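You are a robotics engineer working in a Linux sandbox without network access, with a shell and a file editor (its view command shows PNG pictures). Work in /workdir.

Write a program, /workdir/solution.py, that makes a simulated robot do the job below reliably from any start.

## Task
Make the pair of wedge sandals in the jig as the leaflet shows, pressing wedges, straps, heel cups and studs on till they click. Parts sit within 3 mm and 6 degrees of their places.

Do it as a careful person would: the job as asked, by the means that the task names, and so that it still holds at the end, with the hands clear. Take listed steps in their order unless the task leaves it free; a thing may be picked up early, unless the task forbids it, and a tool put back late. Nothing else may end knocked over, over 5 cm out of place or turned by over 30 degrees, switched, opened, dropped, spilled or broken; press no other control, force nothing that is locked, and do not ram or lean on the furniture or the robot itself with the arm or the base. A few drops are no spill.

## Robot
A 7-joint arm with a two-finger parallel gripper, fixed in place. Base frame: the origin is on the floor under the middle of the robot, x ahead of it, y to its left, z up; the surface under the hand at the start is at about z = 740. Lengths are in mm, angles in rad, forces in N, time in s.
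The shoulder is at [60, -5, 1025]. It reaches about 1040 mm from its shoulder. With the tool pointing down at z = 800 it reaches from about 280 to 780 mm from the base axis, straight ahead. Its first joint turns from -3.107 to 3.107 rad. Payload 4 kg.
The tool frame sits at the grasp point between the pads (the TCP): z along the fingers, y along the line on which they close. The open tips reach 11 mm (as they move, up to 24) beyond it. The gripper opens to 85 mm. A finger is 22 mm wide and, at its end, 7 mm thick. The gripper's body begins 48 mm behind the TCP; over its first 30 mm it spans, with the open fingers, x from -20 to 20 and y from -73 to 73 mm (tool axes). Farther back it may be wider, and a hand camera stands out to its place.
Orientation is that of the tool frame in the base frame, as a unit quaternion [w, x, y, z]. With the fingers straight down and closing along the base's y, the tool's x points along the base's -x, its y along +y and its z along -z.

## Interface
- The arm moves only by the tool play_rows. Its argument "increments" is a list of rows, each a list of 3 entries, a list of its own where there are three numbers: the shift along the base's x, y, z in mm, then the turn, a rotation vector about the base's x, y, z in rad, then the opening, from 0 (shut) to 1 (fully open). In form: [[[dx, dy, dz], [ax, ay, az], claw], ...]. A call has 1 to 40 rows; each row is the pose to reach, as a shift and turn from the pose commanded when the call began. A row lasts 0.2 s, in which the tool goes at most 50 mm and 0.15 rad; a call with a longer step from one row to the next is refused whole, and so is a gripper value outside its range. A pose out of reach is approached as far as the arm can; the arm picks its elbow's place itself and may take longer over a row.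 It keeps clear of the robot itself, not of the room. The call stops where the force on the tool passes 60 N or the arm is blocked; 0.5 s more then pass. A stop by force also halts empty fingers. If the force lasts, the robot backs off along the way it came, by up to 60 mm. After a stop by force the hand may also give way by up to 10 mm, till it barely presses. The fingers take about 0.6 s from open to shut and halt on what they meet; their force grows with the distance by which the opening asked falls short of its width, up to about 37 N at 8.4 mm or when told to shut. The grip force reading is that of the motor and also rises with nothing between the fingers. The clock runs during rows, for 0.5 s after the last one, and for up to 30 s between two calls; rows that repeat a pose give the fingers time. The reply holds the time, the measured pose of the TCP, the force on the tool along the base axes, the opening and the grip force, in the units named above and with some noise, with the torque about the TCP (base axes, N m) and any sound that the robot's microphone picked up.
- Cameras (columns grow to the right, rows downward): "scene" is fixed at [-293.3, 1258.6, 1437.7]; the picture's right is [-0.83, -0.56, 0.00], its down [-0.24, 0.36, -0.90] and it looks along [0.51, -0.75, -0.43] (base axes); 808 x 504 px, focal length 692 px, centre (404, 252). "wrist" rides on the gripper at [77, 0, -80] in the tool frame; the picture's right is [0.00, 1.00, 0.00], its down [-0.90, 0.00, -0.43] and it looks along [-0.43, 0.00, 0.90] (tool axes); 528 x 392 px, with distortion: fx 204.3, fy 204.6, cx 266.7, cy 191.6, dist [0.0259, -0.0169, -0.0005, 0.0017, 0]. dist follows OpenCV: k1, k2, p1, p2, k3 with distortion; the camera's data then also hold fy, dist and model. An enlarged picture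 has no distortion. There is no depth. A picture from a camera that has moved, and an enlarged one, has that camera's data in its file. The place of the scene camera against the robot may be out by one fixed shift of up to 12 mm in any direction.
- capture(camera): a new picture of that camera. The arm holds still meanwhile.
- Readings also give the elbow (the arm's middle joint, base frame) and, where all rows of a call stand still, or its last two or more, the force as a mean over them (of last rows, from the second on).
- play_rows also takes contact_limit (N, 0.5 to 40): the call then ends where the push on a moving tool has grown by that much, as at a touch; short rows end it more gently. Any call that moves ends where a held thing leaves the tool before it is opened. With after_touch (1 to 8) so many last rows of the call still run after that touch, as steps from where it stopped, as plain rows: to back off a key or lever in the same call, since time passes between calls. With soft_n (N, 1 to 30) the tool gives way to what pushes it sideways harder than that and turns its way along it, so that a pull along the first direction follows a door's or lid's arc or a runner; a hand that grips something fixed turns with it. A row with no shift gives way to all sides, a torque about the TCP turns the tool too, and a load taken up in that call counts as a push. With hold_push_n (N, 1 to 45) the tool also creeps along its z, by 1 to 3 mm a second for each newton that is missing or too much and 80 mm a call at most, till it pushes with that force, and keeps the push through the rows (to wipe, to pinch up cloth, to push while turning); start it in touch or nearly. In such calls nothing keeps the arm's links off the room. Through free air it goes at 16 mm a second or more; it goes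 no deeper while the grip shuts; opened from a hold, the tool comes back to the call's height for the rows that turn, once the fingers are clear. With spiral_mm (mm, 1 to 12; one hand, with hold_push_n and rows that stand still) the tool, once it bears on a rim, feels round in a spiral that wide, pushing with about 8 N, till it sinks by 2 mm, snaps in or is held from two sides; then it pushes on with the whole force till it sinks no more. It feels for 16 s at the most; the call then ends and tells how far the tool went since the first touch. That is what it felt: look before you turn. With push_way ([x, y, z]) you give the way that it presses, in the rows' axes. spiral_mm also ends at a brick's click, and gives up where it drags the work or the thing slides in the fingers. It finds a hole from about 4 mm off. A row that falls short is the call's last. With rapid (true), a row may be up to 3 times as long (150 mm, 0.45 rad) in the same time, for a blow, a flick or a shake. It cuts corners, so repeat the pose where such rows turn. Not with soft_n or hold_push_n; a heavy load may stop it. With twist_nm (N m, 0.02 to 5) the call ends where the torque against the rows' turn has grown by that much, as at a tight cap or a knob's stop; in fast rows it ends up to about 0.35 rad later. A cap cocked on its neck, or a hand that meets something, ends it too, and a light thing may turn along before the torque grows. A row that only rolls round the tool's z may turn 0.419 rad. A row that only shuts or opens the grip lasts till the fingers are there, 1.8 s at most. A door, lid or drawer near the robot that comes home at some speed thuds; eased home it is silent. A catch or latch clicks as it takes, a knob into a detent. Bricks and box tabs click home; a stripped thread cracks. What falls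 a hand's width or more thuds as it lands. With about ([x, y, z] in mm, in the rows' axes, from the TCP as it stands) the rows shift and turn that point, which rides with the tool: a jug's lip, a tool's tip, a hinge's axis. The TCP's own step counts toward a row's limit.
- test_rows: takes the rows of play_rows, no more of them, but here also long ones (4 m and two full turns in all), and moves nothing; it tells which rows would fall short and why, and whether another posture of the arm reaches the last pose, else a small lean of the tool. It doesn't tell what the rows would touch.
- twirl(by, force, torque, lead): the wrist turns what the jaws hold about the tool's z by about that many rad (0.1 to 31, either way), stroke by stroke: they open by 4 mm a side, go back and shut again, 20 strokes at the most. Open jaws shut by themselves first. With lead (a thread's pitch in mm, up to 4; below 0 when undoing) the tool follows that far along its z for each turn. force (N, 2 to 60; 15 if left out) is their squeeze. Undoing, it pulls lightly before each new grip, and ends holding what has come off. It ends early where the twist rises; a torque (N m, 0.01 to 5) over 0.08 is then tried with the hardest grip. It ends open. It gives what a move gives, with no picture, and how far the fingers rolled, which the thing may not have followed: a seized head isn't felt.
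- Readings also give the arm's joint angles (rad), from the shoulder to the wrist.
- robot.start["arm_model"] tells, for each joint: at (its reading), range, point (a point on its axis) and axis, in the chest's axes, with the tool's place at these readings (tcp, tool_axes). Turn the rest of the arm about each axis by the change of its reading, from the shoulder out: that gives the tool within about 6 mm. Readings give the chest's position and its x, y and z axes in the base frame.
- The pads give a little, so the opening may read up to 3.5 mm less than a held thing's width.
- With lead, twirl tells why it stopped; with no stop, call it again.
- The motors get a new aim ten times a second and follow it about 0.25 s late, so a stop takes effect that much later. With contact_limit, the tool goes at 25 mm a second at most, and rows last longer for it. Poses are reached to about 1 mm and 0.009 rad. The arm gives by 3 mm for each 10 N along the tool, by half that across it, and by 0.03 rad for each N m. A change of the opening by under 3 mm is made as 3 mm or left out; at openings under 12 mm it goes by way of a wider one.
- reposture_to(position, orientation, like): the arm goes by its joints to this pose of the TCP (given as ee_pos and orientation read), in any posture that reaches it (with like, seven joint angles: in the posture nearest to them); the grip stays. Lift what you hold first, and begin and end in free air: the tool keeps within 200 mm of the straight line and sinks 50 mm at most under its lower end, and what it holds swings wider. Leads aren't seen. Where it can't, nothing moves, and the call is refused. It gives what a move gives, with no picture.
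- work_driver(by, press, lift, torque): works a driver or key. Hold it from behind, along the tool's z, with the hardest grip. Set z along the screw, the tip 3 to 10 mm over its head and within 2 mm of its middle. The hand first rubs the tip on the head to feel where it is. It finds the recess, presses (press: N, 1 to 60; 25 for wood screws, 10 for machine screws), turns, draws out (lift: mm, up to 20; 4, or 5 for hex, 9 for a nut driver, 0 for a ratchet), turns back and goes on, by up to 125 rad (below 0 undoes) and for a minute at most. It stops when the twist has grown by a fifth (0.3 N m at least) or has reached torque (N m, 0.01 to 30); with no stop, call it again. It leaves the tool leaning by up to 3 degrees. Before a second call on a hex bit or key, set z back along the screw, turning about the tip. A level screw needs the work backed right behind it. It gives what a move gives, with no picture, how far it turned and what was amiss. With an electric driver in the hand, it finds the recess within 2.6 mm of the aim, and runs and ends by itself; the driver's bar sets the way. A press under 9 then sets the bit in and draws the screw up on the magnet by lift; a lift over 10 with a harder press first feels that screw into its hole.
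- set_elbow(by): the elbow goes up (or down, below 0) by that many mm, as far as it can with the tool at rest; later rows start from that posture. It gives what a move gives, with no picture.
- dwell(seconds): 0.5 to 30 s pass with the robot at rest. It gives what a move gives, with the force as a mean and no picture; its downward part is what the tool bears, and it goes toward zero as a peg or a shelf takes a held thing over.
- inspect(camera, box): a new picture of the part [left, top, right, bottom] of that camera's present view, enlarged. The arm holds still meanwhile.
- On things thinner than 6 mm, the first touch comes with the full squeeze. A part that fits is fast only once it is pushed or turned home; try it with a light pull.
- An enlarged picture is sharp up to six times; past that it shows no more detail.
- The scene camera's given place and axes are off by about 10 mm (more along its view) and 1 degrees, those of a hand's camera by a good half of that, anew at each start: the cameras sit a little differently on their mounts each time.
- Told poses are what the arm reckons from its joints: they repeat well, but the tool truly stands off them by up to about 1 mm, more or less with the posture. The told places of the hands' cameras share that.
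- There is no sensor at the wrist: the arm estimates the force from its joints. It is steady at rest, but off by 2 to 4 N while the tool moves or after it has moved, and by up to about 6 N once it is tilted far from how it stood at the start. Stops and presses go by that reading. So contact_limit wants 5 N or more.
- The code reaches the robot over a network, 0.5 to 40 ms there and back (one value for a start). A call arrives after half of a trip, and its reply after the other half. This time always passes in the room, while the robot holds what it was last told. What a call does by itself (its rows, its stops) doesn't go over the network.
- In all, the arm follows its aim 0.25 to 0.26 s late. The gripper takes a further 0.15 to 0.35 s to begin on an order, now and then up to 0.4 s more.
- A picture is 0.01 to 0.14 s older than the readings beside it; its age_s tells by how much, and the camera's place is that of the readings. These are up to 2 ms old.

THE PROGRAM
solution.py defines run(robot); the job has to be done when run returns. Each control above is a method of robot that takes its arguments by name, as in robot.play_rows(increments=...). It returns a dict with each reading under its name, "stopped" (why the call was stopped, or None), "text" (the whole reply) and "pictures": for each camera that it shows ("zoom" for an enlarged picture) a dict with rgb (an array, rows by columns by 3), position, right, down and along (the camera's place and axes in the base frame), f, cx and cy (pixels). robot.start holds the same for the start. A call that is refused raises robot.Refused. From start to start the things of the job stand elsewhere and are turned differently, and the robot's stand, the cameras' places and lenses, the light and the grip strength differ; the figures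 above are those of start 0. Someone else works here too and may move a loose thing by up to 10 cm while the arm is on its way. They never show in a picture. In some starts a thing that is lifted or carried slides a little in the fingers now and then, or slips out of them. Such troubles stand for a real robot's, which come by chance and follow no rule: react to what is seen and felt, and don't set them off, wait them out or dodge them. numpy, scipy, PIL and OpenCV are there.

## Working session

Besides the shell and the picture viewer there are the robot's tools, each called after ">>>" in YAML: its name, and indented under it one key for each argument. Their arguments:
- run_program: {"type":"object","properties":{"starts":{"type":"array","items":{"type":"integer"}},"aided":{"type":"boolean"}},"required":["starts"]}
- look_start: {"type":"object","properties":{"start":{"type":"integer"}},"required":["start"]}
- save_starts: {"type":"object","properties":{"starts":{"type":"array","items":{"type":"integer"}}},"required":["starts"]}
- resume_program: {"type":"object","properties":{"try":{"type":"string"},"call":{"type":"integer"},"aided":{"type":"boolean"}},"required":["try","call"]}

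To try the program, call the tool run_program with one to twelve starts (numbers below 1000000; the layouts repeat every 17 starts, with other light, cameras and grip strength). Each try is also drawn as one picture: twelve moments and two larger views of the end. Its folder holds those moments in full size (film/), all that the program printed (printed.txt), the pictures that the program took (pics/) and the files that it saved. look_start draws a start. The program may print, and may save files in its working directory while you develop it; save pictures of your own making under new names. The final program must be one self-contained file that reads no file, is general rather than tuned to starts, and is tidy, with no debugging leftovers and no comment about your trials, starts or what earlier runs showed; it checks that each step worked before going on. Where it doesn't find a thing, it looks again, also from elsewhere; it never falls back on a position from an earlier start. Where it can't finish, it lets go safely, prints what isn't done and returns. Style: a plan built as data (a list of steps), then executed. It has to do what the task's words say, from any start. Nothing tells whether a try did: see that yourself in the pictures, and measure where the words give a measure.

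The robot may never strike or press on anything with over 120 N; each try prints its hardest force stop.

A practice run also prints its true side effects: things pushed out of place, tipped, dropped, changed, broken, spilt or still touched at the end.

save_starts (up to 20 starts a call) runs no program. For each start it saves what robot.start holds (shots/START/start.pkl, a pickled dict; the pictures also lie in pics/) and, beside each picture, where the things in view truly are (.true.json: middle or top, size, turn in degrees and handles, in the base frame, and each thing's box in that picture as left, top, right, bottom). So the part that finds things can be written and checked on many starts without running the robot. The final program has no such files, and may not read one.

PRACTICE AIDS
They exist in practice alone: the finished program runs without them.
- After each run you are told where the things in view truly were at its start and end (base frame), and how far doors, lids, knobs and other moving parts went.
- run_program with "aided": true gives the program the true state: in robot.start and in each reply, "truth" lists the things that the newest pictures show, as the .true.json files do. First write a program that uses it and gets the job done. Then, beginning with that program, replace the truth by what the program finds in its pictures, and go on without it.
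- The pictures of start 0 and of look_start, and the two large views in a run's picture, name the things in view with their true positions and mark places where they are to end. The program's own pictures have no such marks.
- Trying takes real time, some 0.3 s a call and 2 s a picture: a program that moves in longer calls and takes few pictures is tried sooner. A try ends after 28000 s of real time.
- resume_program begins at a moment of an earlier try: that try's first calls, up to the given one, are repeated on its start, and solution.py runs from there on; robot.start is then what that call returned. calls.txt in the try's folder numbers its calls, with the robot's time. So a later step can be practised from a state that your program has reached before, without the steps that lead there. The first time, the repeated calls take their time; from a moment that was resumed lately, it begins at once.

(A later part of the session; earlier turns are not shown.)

View /workdir/tmp/a.png

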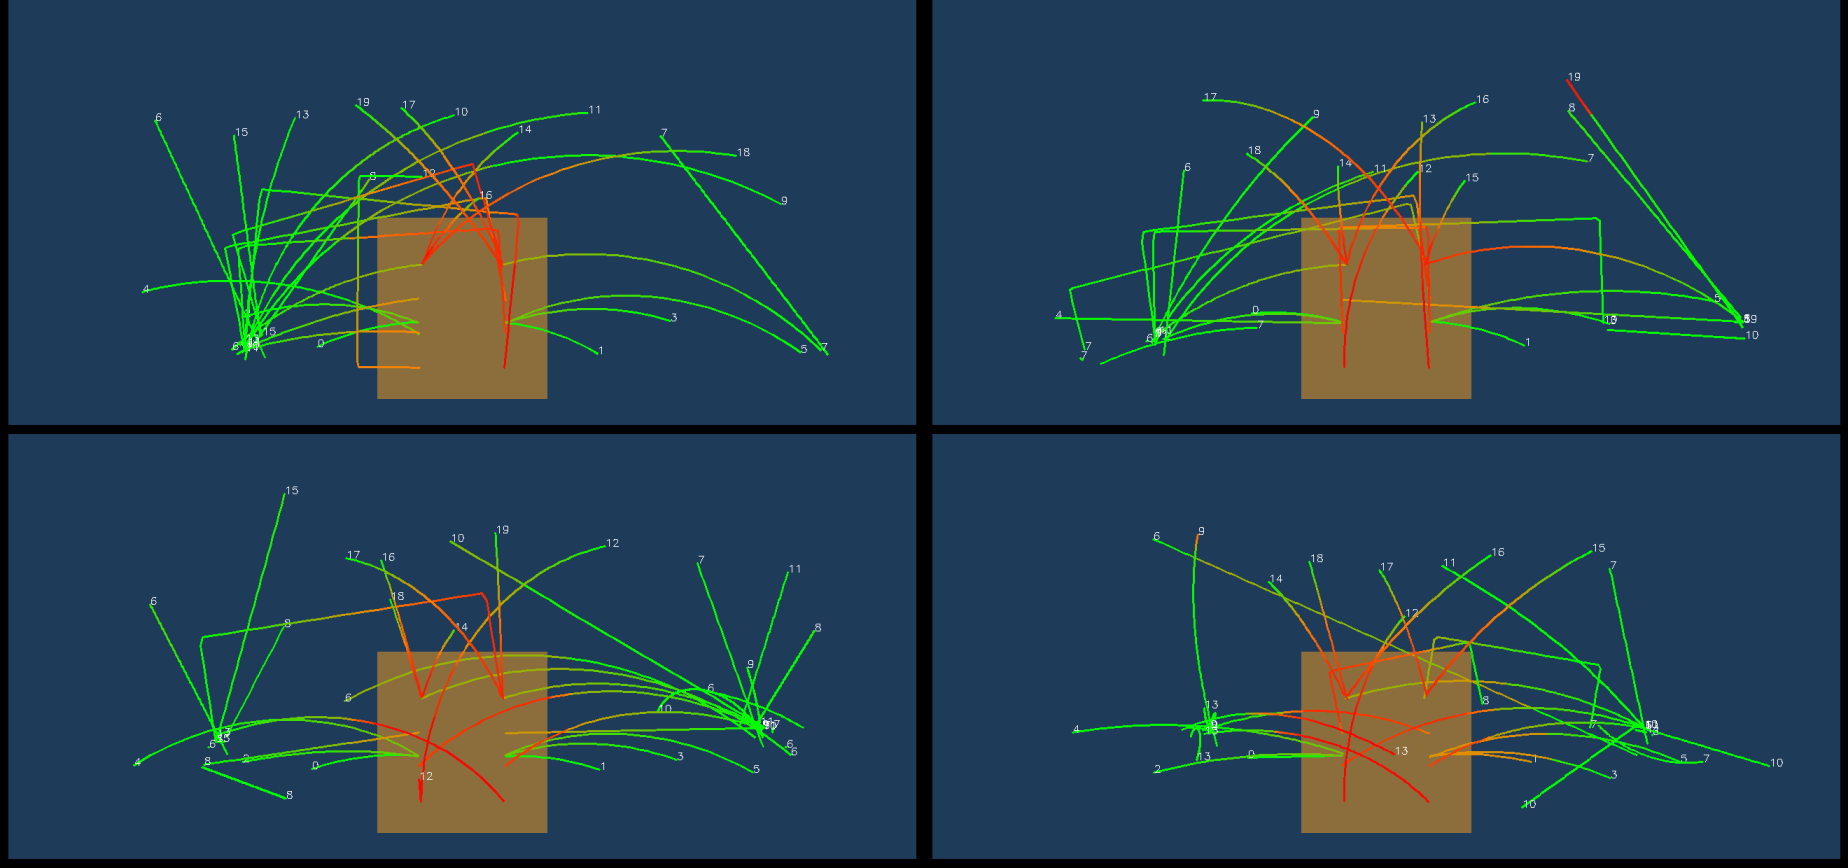

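```bash
cd /workdir && ls && diff -r bak/src_045 src | head -400
```

```text
bak
build.sh
dev
dev_base.py
ev.sh
f.sh
kin.py
mont.py
pics
runs
shots
solution.py
src
start0
steps.sh
tmp
tr.sh
tv.sh
diff -r bak/src_045/c_parts.py src/c_parts.py
277c277
<     across = [Pinch((0, 0, 6), (*axis, 0), 20, 3.5) for axis in circle(1, 12)[:6]]
---
>     across = [Pinch((0, 0, 6), (*axis, 0), 20, 3.5) for axis in circle(1, 24)[:12]]
diff -r bak/src_045/e_scene.py src/e_scene.py
35,37c35,47
<     def lift(self, swept):
<         """By how much to raise each step of a motion so that it passes well clear: up once, then down."""
<         lift = np.maximum(15 - self.clearance(swept, 22), self.floor + 55 - swept[..., 2].min(1)).clip(0)
---
>     def hazard(self, swept):
>         """A price for carrying a part along: a fall is worse from high up, near the edge or onto things."""
>         centres, height = swept.mean(1), swept[..., 2].min(1) - self.floor
>         over_things = self.clearance(swept, 22) < height - 25
>         risk = 0.2 + 0.3 * over_things + 3 * np.exp(-self.inland(centres) / (0.6 * height + 20))
>         return np.linalg.norm(np.diff(centres, axis=0), axis=1) @ risk[1:]
> 
>     def lift(self, swept, least):
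>         """By how much to raise each step of a motion so that it passes well clear: up once, then down.
> 
>         least: how high it stays over the bare table.
>         """
>         lift = np.maximum(15 - self.clearance(swept, 22), self.floor + least - swept[..., 2].min(1)).clip(0)
100a111,118
> 
>     def way_out(self, thing):
>         """The least level shift that gets a part out from under the straps of the sandals."""
>         arches = Terrain([t for t in self.fixed if t.kind.pinches and not t.kind.solid], self.floor - 50)
>         shifts = level(np.vstack([[0, 0]] + [circle(radius, 16) for radius in range(6, 49, 6)]), 0)
>         points = apply(thing.pose, thinned(thing.kind.points, 2)) + shifts[:, None] + 4 * UP
>         hooked, blocked = arches.clearance(points, 1) < 0, (-self.terrain(thing).clearance(points, 1)).clip(0)
>         return shifts[np.argmin(np.linalg.norm(shifts, axis=1) + 100 * hooked + 3 * blocked) * hooked[0]]
diff -r bak/src_045/f_arm.py src/f_arm.py
91a92,108
> def tracks(swing, loaded):
>     """Ways between the ends of a swing of the joints, each with its price.
> 
>     They are drawn in towards the shoulder; for a load also straightened, or led round by either side.
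>     """
>     share, way = np.linspace(0, 1, len(swing))[:, None], swing[-1] - swing[0]
>     inward = unit((SHOULDER - swing) * [1, 1, 0]) * np.minimum(5 * share * (1 - share), 1)
>     for pull in np.array([0, 0.15, 0.3]) * np.linalg.norm(way):
>         for straightness in (0, 0.5, 1) if loaded else (0,):
>             yield 0.7 * pull, swing + pull * inward + straightness * (swing[0] + share * way - swing)
>     for aside in (-220, -150, -90, 90, 150, 220) if loaded and np.linalg.norm(way[:2]) > 150 else ():
>         ramp = abs(aside) / (np.linalg.norm(way) + 2 * abs(aside))
>         along = np.interp(share, [ramp, 1 - ramp], [0, 1])
>         out = np.interp(share, [0, ramp, 1 - ramp, 1], [0, aside, aside, 0])
>         yield 0, swing[0] + along * way + out * unit(np.cross(way, UP))
> 
> 
187,188c204
<         It swings as the joints would, but draws in towards the shoulder where that saves height
<         or reach, and straightens where that keeps a part in the hand away from the table's edge.
---
>         A part in the hand is kept low and away from the table's edge, in case it slips out.
193,197c209,210
<         share = np.linspace(0, 1, 3 + int(abs(end - start).max() / 0.04))[:, None]
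<         swing = np.array([tool_pose(q) for q in start + share * (end - start)])
<         places = swing[:, :3, 3]
<         inward = unit((SHOULDER - places) * [1, 1, 0]) * np.minimum(5 * share * (1 - share), 1)
<         chord = places[0] + share * (places[-1] - places[0])
---
>         count = 3 + int(abs(end - start).max() / (0.02 if self.load else 0.04))
>         swing = np.array([tool_pose(q) for q in np.linspace(start, end, count)])
201,209c214,221
<         for pull in np.array([0, 0.15, 0.3]) * difference(self.tool, goal)[0]:
<             for straightness in (0, 0.5, 1, 1.4) if self.load else (0,):
<                 path = swing.copy()
<                 path[:, :3, 3] += pull * inward + straightness * (chord - places) * [1, 1, 0]
<                 lift = terrain.lift(placed(path, points))
<                 path[:, 2, 3] += lift
<                 brink = np.mean((200 - terrain.inland(path[:, :3, 3])).clip(0) ** 2) / 100 if self.load else 0
<                 price = lift.max() + 0.7 * pull + 5 * straightness + brink + 500 * np.mean(~reachable(path))
<                 options.append((price, list(path), lift))
---
>         for price, places in tracks(swing[:, :3, 3], bool(self.load)):
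>             path = swing.copy()
>             path[:, :3, 3] = places
>             lift = terrain.lift(placed(path, points), 30 if self.load else 55)
>             path[:, 2, 3] += lift
>             if self.load:
>                 price += terrain.hazard(placed(path @ self.load.pose, self.load.kind.corners))
>             options.append((price + lift.max() + 500 * np.mean(~reachable(path)), list(path), lift))
diff -r bak/src_045/g_planner.py src/g_planner.py
64c64
< def awkward(kind, grasps):
---
> def awkward(kind, pose, grasps):
69a70,73
>     def off_centre(grasp, by):
>         tool = pose @ grasp.pose
>         return grasp._replace(pose=inverse(pose) @ shift(*by * unit(np.cross(tool[:3, 1], UP))) @ tool)
> 
70a75
>     steep = [grasp._replace(price=grasp.price + 4) for grasp in narrow if (pose @ grasp.pose)[2, 2] < -0.95]
72c77
<     return narrow + sliding
---
>     return narrow + sliding + [off_centre(grasp, by) for grasp in steep for by in (-8, -4, 4, 8)]
188c193
<             more = sum(self.rest_grasps, own) + awkward(self.kind, own)
---
>             more = sum(self.rest_grasps, own) + awkward(self.kind, pose, own)
diff -r bak/src_045/h_job.py src/h_job.py
232a233
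>         way_out = self.scene.way_out(thing)
239a241,242
>         if way_out.any():
>             arm.line(shift(*way_out + 3 * UP) @ arm.aim, 5)
```

```bash
cd /workdir && cat src/f_arm.py
```

```text
# ----------------------------------------------------------------------------------- arm

DOWN = turn(x=np.pi)
SHOULDER = np.array([60.0, 0.0, 1025.0])
UPPER_ARM, FOREARM, HAND = 420.8, 314.3, 309.5
JOINT_RANGES = (-2.6, -0.1, -1, 0.25, -1.9, 0.22, -2.7), (2.6, 2.1, 1, 2.47, 1.9, 1.92, 2.7)
WIDEST = 85.0
CLEAR_FIELD = unit([-0.14, 0, 1])
ROW_LENGTH, ROW_TURN, ROWS_A_CALL = 47.0, 0.14, 21
FINGER = loft([level(rectangle(-x, x, inner, outer), -back) for back, x, inner, outer in (
    (0, 11, 0, 7), (12, 11, 0, 8), (37, 11, 0, 19), (39, 20, 1, 25), (52, 20, 1, 31), (66, 20, 0, 31))])
PALM = prism(rectangle(-20, 20, -62, 62), -85, -52)
BODY = joined([PALM, prism(circle(47), -360, -72),
               prism(rectangle(45, 95, -20, 20), -100, -62), prism(rectangle(-57, -35, -25, 25), -110, -66)])
FINGER_POINTS = np.vstack([FINGER.edges[:, 0], thinned(cloud(FINGER), 7),
                           thinned(cloud(prism(rectangle(-11, 11, 0, 7), -9, 0)), 3)])
BODY_POINTS = np.vstack([BODY.edges[:, 0], thinned(cloud(BODY), 18)])


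class Trouble(Exception):
    """Something did not go as planned; the step has to be taken up anew."""


class Missing(Trouble):
    """A part is nowhere to be found."""


class FellShort(Trouble):
    """The arm could not get to a pose."""


def fingertip(width):
    """How far the fingertips reach beyond the TCP."""
    return np.sqrt(57.15 ** 2 - (np.clip(width, 0, WIDEST) / 2 - 5) ** 2) - 32.6


def fingers(points, width):
    """Points of one finger, given from the middle of its tip's inner edge, for both fingers."""
    one = points + np.stack([0 * width, width / 2, fingertip(width)], -1)[..., None, :]
    return np.concatenate([one, one * [-1, -1, 1]], -2)


def hand_points(*widths):
    """Points of the gripper with its fingers at each of these openings."""
    return np.vstack([BODY_POINTS] + [fingers(FINGER_POINTS, width) for width in widths])


def azimuth(point):
    return np.arctan2(point[1] - SHOULDER[1], point[0] - SHOULDER[0])


def posture(tool):
    """The joint angles for tool poses, with the elbow straight up."""
    wrist = tool[..., :3, 3] - HAND * tool[..., :3, 2] - SHOULDER
    span = np.linalg.norm(wrist, axis=-1)
    bend = np.clip((span ** 2 - UPPER_ARM ** 2 - FOREARM ** 2) / (2 * UPPER_ARM * FOREARM), -1, 1)
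    q1, q4 = np.arctan2(wrist[..., 1], wrist[..., 0]), np.arccos(bend)
    q2 = np.arccos(wrist[..., 2] / span) - np.arctan2(FOREARM * np.sin(q4), UPPER_ARM + FOREARM * bend)
    forearm = Rotation.from_euler("ZY", np.stack([q1, q2 + q4], -1).reshape(-1, 2))
    m = forearm.inv().as_matrix().reshape(*q1.shape, 3, 3) @ tool[..., :3, :3]
    q5, q6 = -np.arctan2(m[..., 1, 2], m[..., 0, 2]), np.arccos(np.clip(m[..., 2, 2], -1, 1))
    return np.stack([q1, q2, 0 * q1, q4, q5, q6, np.arctan2(m[..., 2, 1], m[..., 2, 0])], -1)


def tool_pose(q):
    upper = shift(*SHOULDER) @ turn(z=q[0]) @ turn(y=q[1]) @ shift(z=UPPER_ARM)
    lower = upper @ turn(y=q[3]) @ shift(z=FOREARM)
    return lower @ turn(z=-q[4]) @ turn(y=q[5]) @ turn(z=np.pi - q[6]) @ shift(z=HAND)


def reachable(tool):
    """Whether the arm gets there well within its joints' ranges and with its wrist bent."""
    q = posture(tool)
    return ((q > JOINT_RANGES[0]) & (q < JOINT_RANGES[1])).all(-1)


def first_reachable(poses):
    return next((pose for pose in poses if reachable(pose)), poses[-1])


def in_rows(path, length=ROW_LENGTH):
    """Poses along a path, after its first, that are one row apart."""
    steps = [max(way / length, angle / ROW_TURN, 1e-6) for way, angle in map(difference, path, path[1:])]
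    run, path = np.cumsum([0] + steps), np.array(path)
    at = np.linspace(0, run[-1], int(np.ceil(run[-1])) + 1)[1:]
    turns = Slerp(run, Rotation.from_matrix(path[:, :3, :3]))(at).as_matrix()
    places = np.transpose([np.interp(at, run, path[:, k, 3]) for k in range(3)])
    return list(map(frame, turns, places))


def tracks(swing, loaded):
    """Ways between the ends of a swing of the joints, each with its price.

    They are drawn in towards the shoulder; for a load also straightened, or led round by either side.
    """
    share, way = np.linspace(0, 1, len(swing))[:, None], swing[-1] - swing[0]
    inward = unit((SHOULDER - swing) * [1, 1, 0]) * np.minimum(5 * share * (1 - share), 1)
    for pull in np.array([0, 0.15, 0.3]) * np.linalg.norm(way):
        for straightness in (0, 0.5, 1) if loaded else (0,):
            yield 0.7 * pull, swing + pull * inward + straightness * (swing[0] + share * way - swing)
    for aside in (-220, -150, -90, 90, 150, 220) if loaded and np.linalg.norm(way[:2]) > 150 else ():
        ramp = abs(aside) / (np.linalg.norm(way) + 2 * abs(aside))
        along = np.interp(share, [ramp, 1 - ramp], [0, 1])
        out = np.interp(share, [0, ramp, 1 - ramp, 1], [0, aside, aside, 0])
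        yield 0, swing[0] + along * way + out * unit(np.cross(way, UP))


class Arm:
    """Moves the arm and works its camera. load: the thing held, with its pose in the tool's frame."""

    def __init__(self, robot):
        self.robot, self.opening, self.sounds = robot, WIDEST, Counter()
        self.load, self.held_width = None, np.inf
        self.read(robot.start)
        self.aim = self.tool
        self.lens = picture = robot.start["pictures"]["wrist"]
        axes = Rotation.from_matrix(np.transpose([picture[k] for k in ("right", "down", "along")]))
        self.mount = inverse(self.tool) @ frame(axes.as_matrix(), picture["position"])
        self.blue = table_tint(picture["rgb"])

    def read(self, reply):
        self.tool = frame(Rotation.from_quat(np.roll(reply["orientation"], -1)).as_matrix(), reply["ee_pos"])
        self.joints, self.width = np.array(reply["joint angles"]), reply["grip_width"]
        self.force, self.squeeze = np.array(reply["force"]), reply["grip_force"]
        self.sounds.update({word: str(reply.get("heard")).count(word) for word in ("snap", "pop")})
        return reply

    @property
    def holding(self):
        return self.load is not None and self.squeeze > 2 and self.width > max(self.held_width - 4, 2)

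    @property
    def clicked(self):
        return self.sounds["snap"] > self.sounds["pop"]

    def play(self, poses, **options):
        """Plays the poses as rows, in as many calls as it takes. Tells why they stopped early, if they did.

        Rows count from the pose last commanded; `aim` keeps track of that.
        """
        for first in range(0, len(poses), ROWS_A_CALL):
            batch = poses[first:first + ROWS_A_CALL]
            rows = [[(pose[:3, 3] - self.aim[:3, 3]).tolist(),
                     rotation_vector(pose @ inverse(self.aim)).tolist(),
                     float(self.opening / WIDEST)] for pose in batch]
            reply = self.read(self.robot.play_rows(increments=rows, **options))
            stopped, short = reply["stopped"], any("out of reach" in key for key in reply)
            self.aim = batch[-1].copy()
            if stopped or "hold_push_n" in options:
                self.aim[2, 3] = self.tool[2, 3]
            self.aim = between(self.aim, self.tool, 0.2 if close(self.aim, self.tool, 2, 0.015) else 1)
            if stopped:
                self.held_width = np.inf if "left the tool" in stopped else self.held_width
                return stopped
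            if short:
                raise FellShort("the arm fell short")

    def move(self, poses):
        """Follows the poses; where the arm falls short, it raises its elbow and goes on."""
        try:
            stopped = self.play(poses)
        except FellShort:
            self.read(self.robot.set_elbow(by=200))
            nearest = np.argmin([np.dot(difference(pose, self.tool), [1, 300]) for pose in poses[:-1]])
            stopped = self.play(in_rows([self.aim] + poses[nearest + 1:]) + poses[-1:])
        if stopped:
            raise Trouble(stopped)

    def line(self, goal, length=ROW_LENGTH):
        self.move(in_rows([self.aim, goal], length) + [goal])

    def lower(self, goal, creep):
        """Goes down to the goal, slowly for the last mm, till it touches. Tells whether it did."""
        near = [shift(z=creep) @ goal] if self.aim[2, 3] > goal[2, 3] + creep + 1 else []
        rows = (in_rows([self.aim] + near, 5) if near else []) + in_rows((near or [self.aim]) + [goal], 1.2)
        return bool(self.play(rows, contact_limit=6))

    def push(self, force, **options):
        """Bears straight down with this force for a moment. Tells how far the tool sank."""
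        height = self.tool[2, 3]
        self.play([self.aim] * 5, hold_push_n=float(force), push_way=[0, 0, -1], **options)
        return height - self.tool[2, 3]

    def grip(self, opening):
        self.opening = np.clip(opening, 0, WIDEST)
        self.play([self.aim])

    def take(self, thing, opening):
        """Shuts the fingers to this opening on a thing."""
        self.grip(opening)
        self.load, self.held_width = Thing(thing.kind, inverse(self.tool) @ thing.pose), self.width

    def unwind(self, goal):
        """Goes to a pose in free air by the joints, to take up the usual posture there."""
        quaternion = np.roll(Rotation.from_matrix(goal[:3, :3]).as_quat(), 1)
        self.read(self.robot.reposture_to(position=goal[:3, 3].tolist(), orientation=quaternion.tolist(),
                                          like=posture(goal).tolist()))
        self.aim = self.tool

    def course(self, goal, terrain):
        """The best way over the terrain to above the goal, and by how much it is raised at each step.

        A part in the hand is kept low and away from the table's edge, in case it slips out.
        """
        start, end = posture(self.tool), posture(goal)
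        roll = self.joints[6] + self.joints[4] - start[4]
        start[6] = roll + wrap(start[6] - roll)
        count = 3 + int(abs(end - start).max() / (0.02 if self.load else 0.04))
        swing = np.array([tool_pose(q) for q in np.linspace(start, end, count)])
        points, options = hand_points(self.width, self.opening), []
        if self.load:
            points = np.vstack([points, apply(self.load.pose, thinned(self.load.kind.points, 8))])
        for price, places in tracks(swing[:, :3, 3], bool(self.load)):
            path = swing.copy()
            path[:, :3, 3] = places
            lift = terrain.lift(placed(path, points), 30 if self.load else 55)
            path[:, 2, 3] += lift
            if self.load:
                price += terrain.hazard(placed(path @ self.load.pose, self.load.kind.corners))
            options.append((price + lift.max() + 500 * np.mean(~reachable(path)), list(path), lift))
        return min(options, key=lambda option: option[0])[1:]

    def travel(self, goal, terrain):
        """Rises clear of the terrain, crosses it and comes down on the goal; more gently when loaded."""
        path, lift = self.course(goal, terrain)
        pace = np.clip(self.load.kind.radius, 14, 26) if self.load else ROW_LENGTH
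        rise = in_rows([self.aim, path[0]], pace) + path[:1] if lift[0] > 3 else []
        fall = path[-1:] + in_rows([path[-1], goal], pace) if lift[-1] > 3 else []
        across = in_rows([path[0] if rise else self.aim, *path[1:-1], path[-1] if fall else goal], pace)
        self.move(rise + across + fall + [goal])

    def visit(self, viewpoint, terrain):
        """Travels to a viewpoint, or as near as the arm gets."""
        with suppress(FellShort):
            self.travel(viewpoint, terrain)

    def viewpoint(self, target, distance, lean=0.0, lean_to=0.0, spin=0.0):
        """The tool pose that has the target amid the camera's clear field.

        lean_to, where the fingers lean to, and spin, where the camera is, count from straight outward.
        """
        rotation = turn(z=azimuth(target) + lean_to) @ turn(y=-lean) @ turn(z=spin - lean_to) @ DOWN
        return shift(*target - apply(rotation, self.mount[:3, 3] + distance * CLEAR_FIELD)) @ rotation

    def view(self, points=None):
        """An enlarged picture that just holds the points, or all that the camera sees."""
        camera, size = self.tool @ self.mount, np.array(self.lens["rgb"].shape[1::-1])
        low, high = np.zeros(2), size
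        if points is not None:
            local = apply(inverse(camera), points)
            rays = local[:, :2] / np.maximum(local[:, 2:], 10)
            pixels = np.clip(rays * self.lens["f"] + [self.lens["cx"], self.lens["cy"]], 0, size)
            extent = size * max((np.ptp(pixels, axis=0) / size).max(), 1 / 6)
            low = np.clip((pixels.min(0) + pixels.max(0) - extent) / 2, 0, size - extent)
            high = low + extent
        reply = self.robot.inspect(camera="wrist", box=[int(round(v)) for v in (*low, *high)])
        hand = fingers(FINGER.triangles.reshape(-1, 3), self.width).reshape(-1, 3, 3)
        hand = apply(self.tool, np.vstack([hand, PALM.triangles]))
        view = View(reply["pictures"]["zoom"], camera, hand, self.blue)
        self.blue = view.blue
        return view
```

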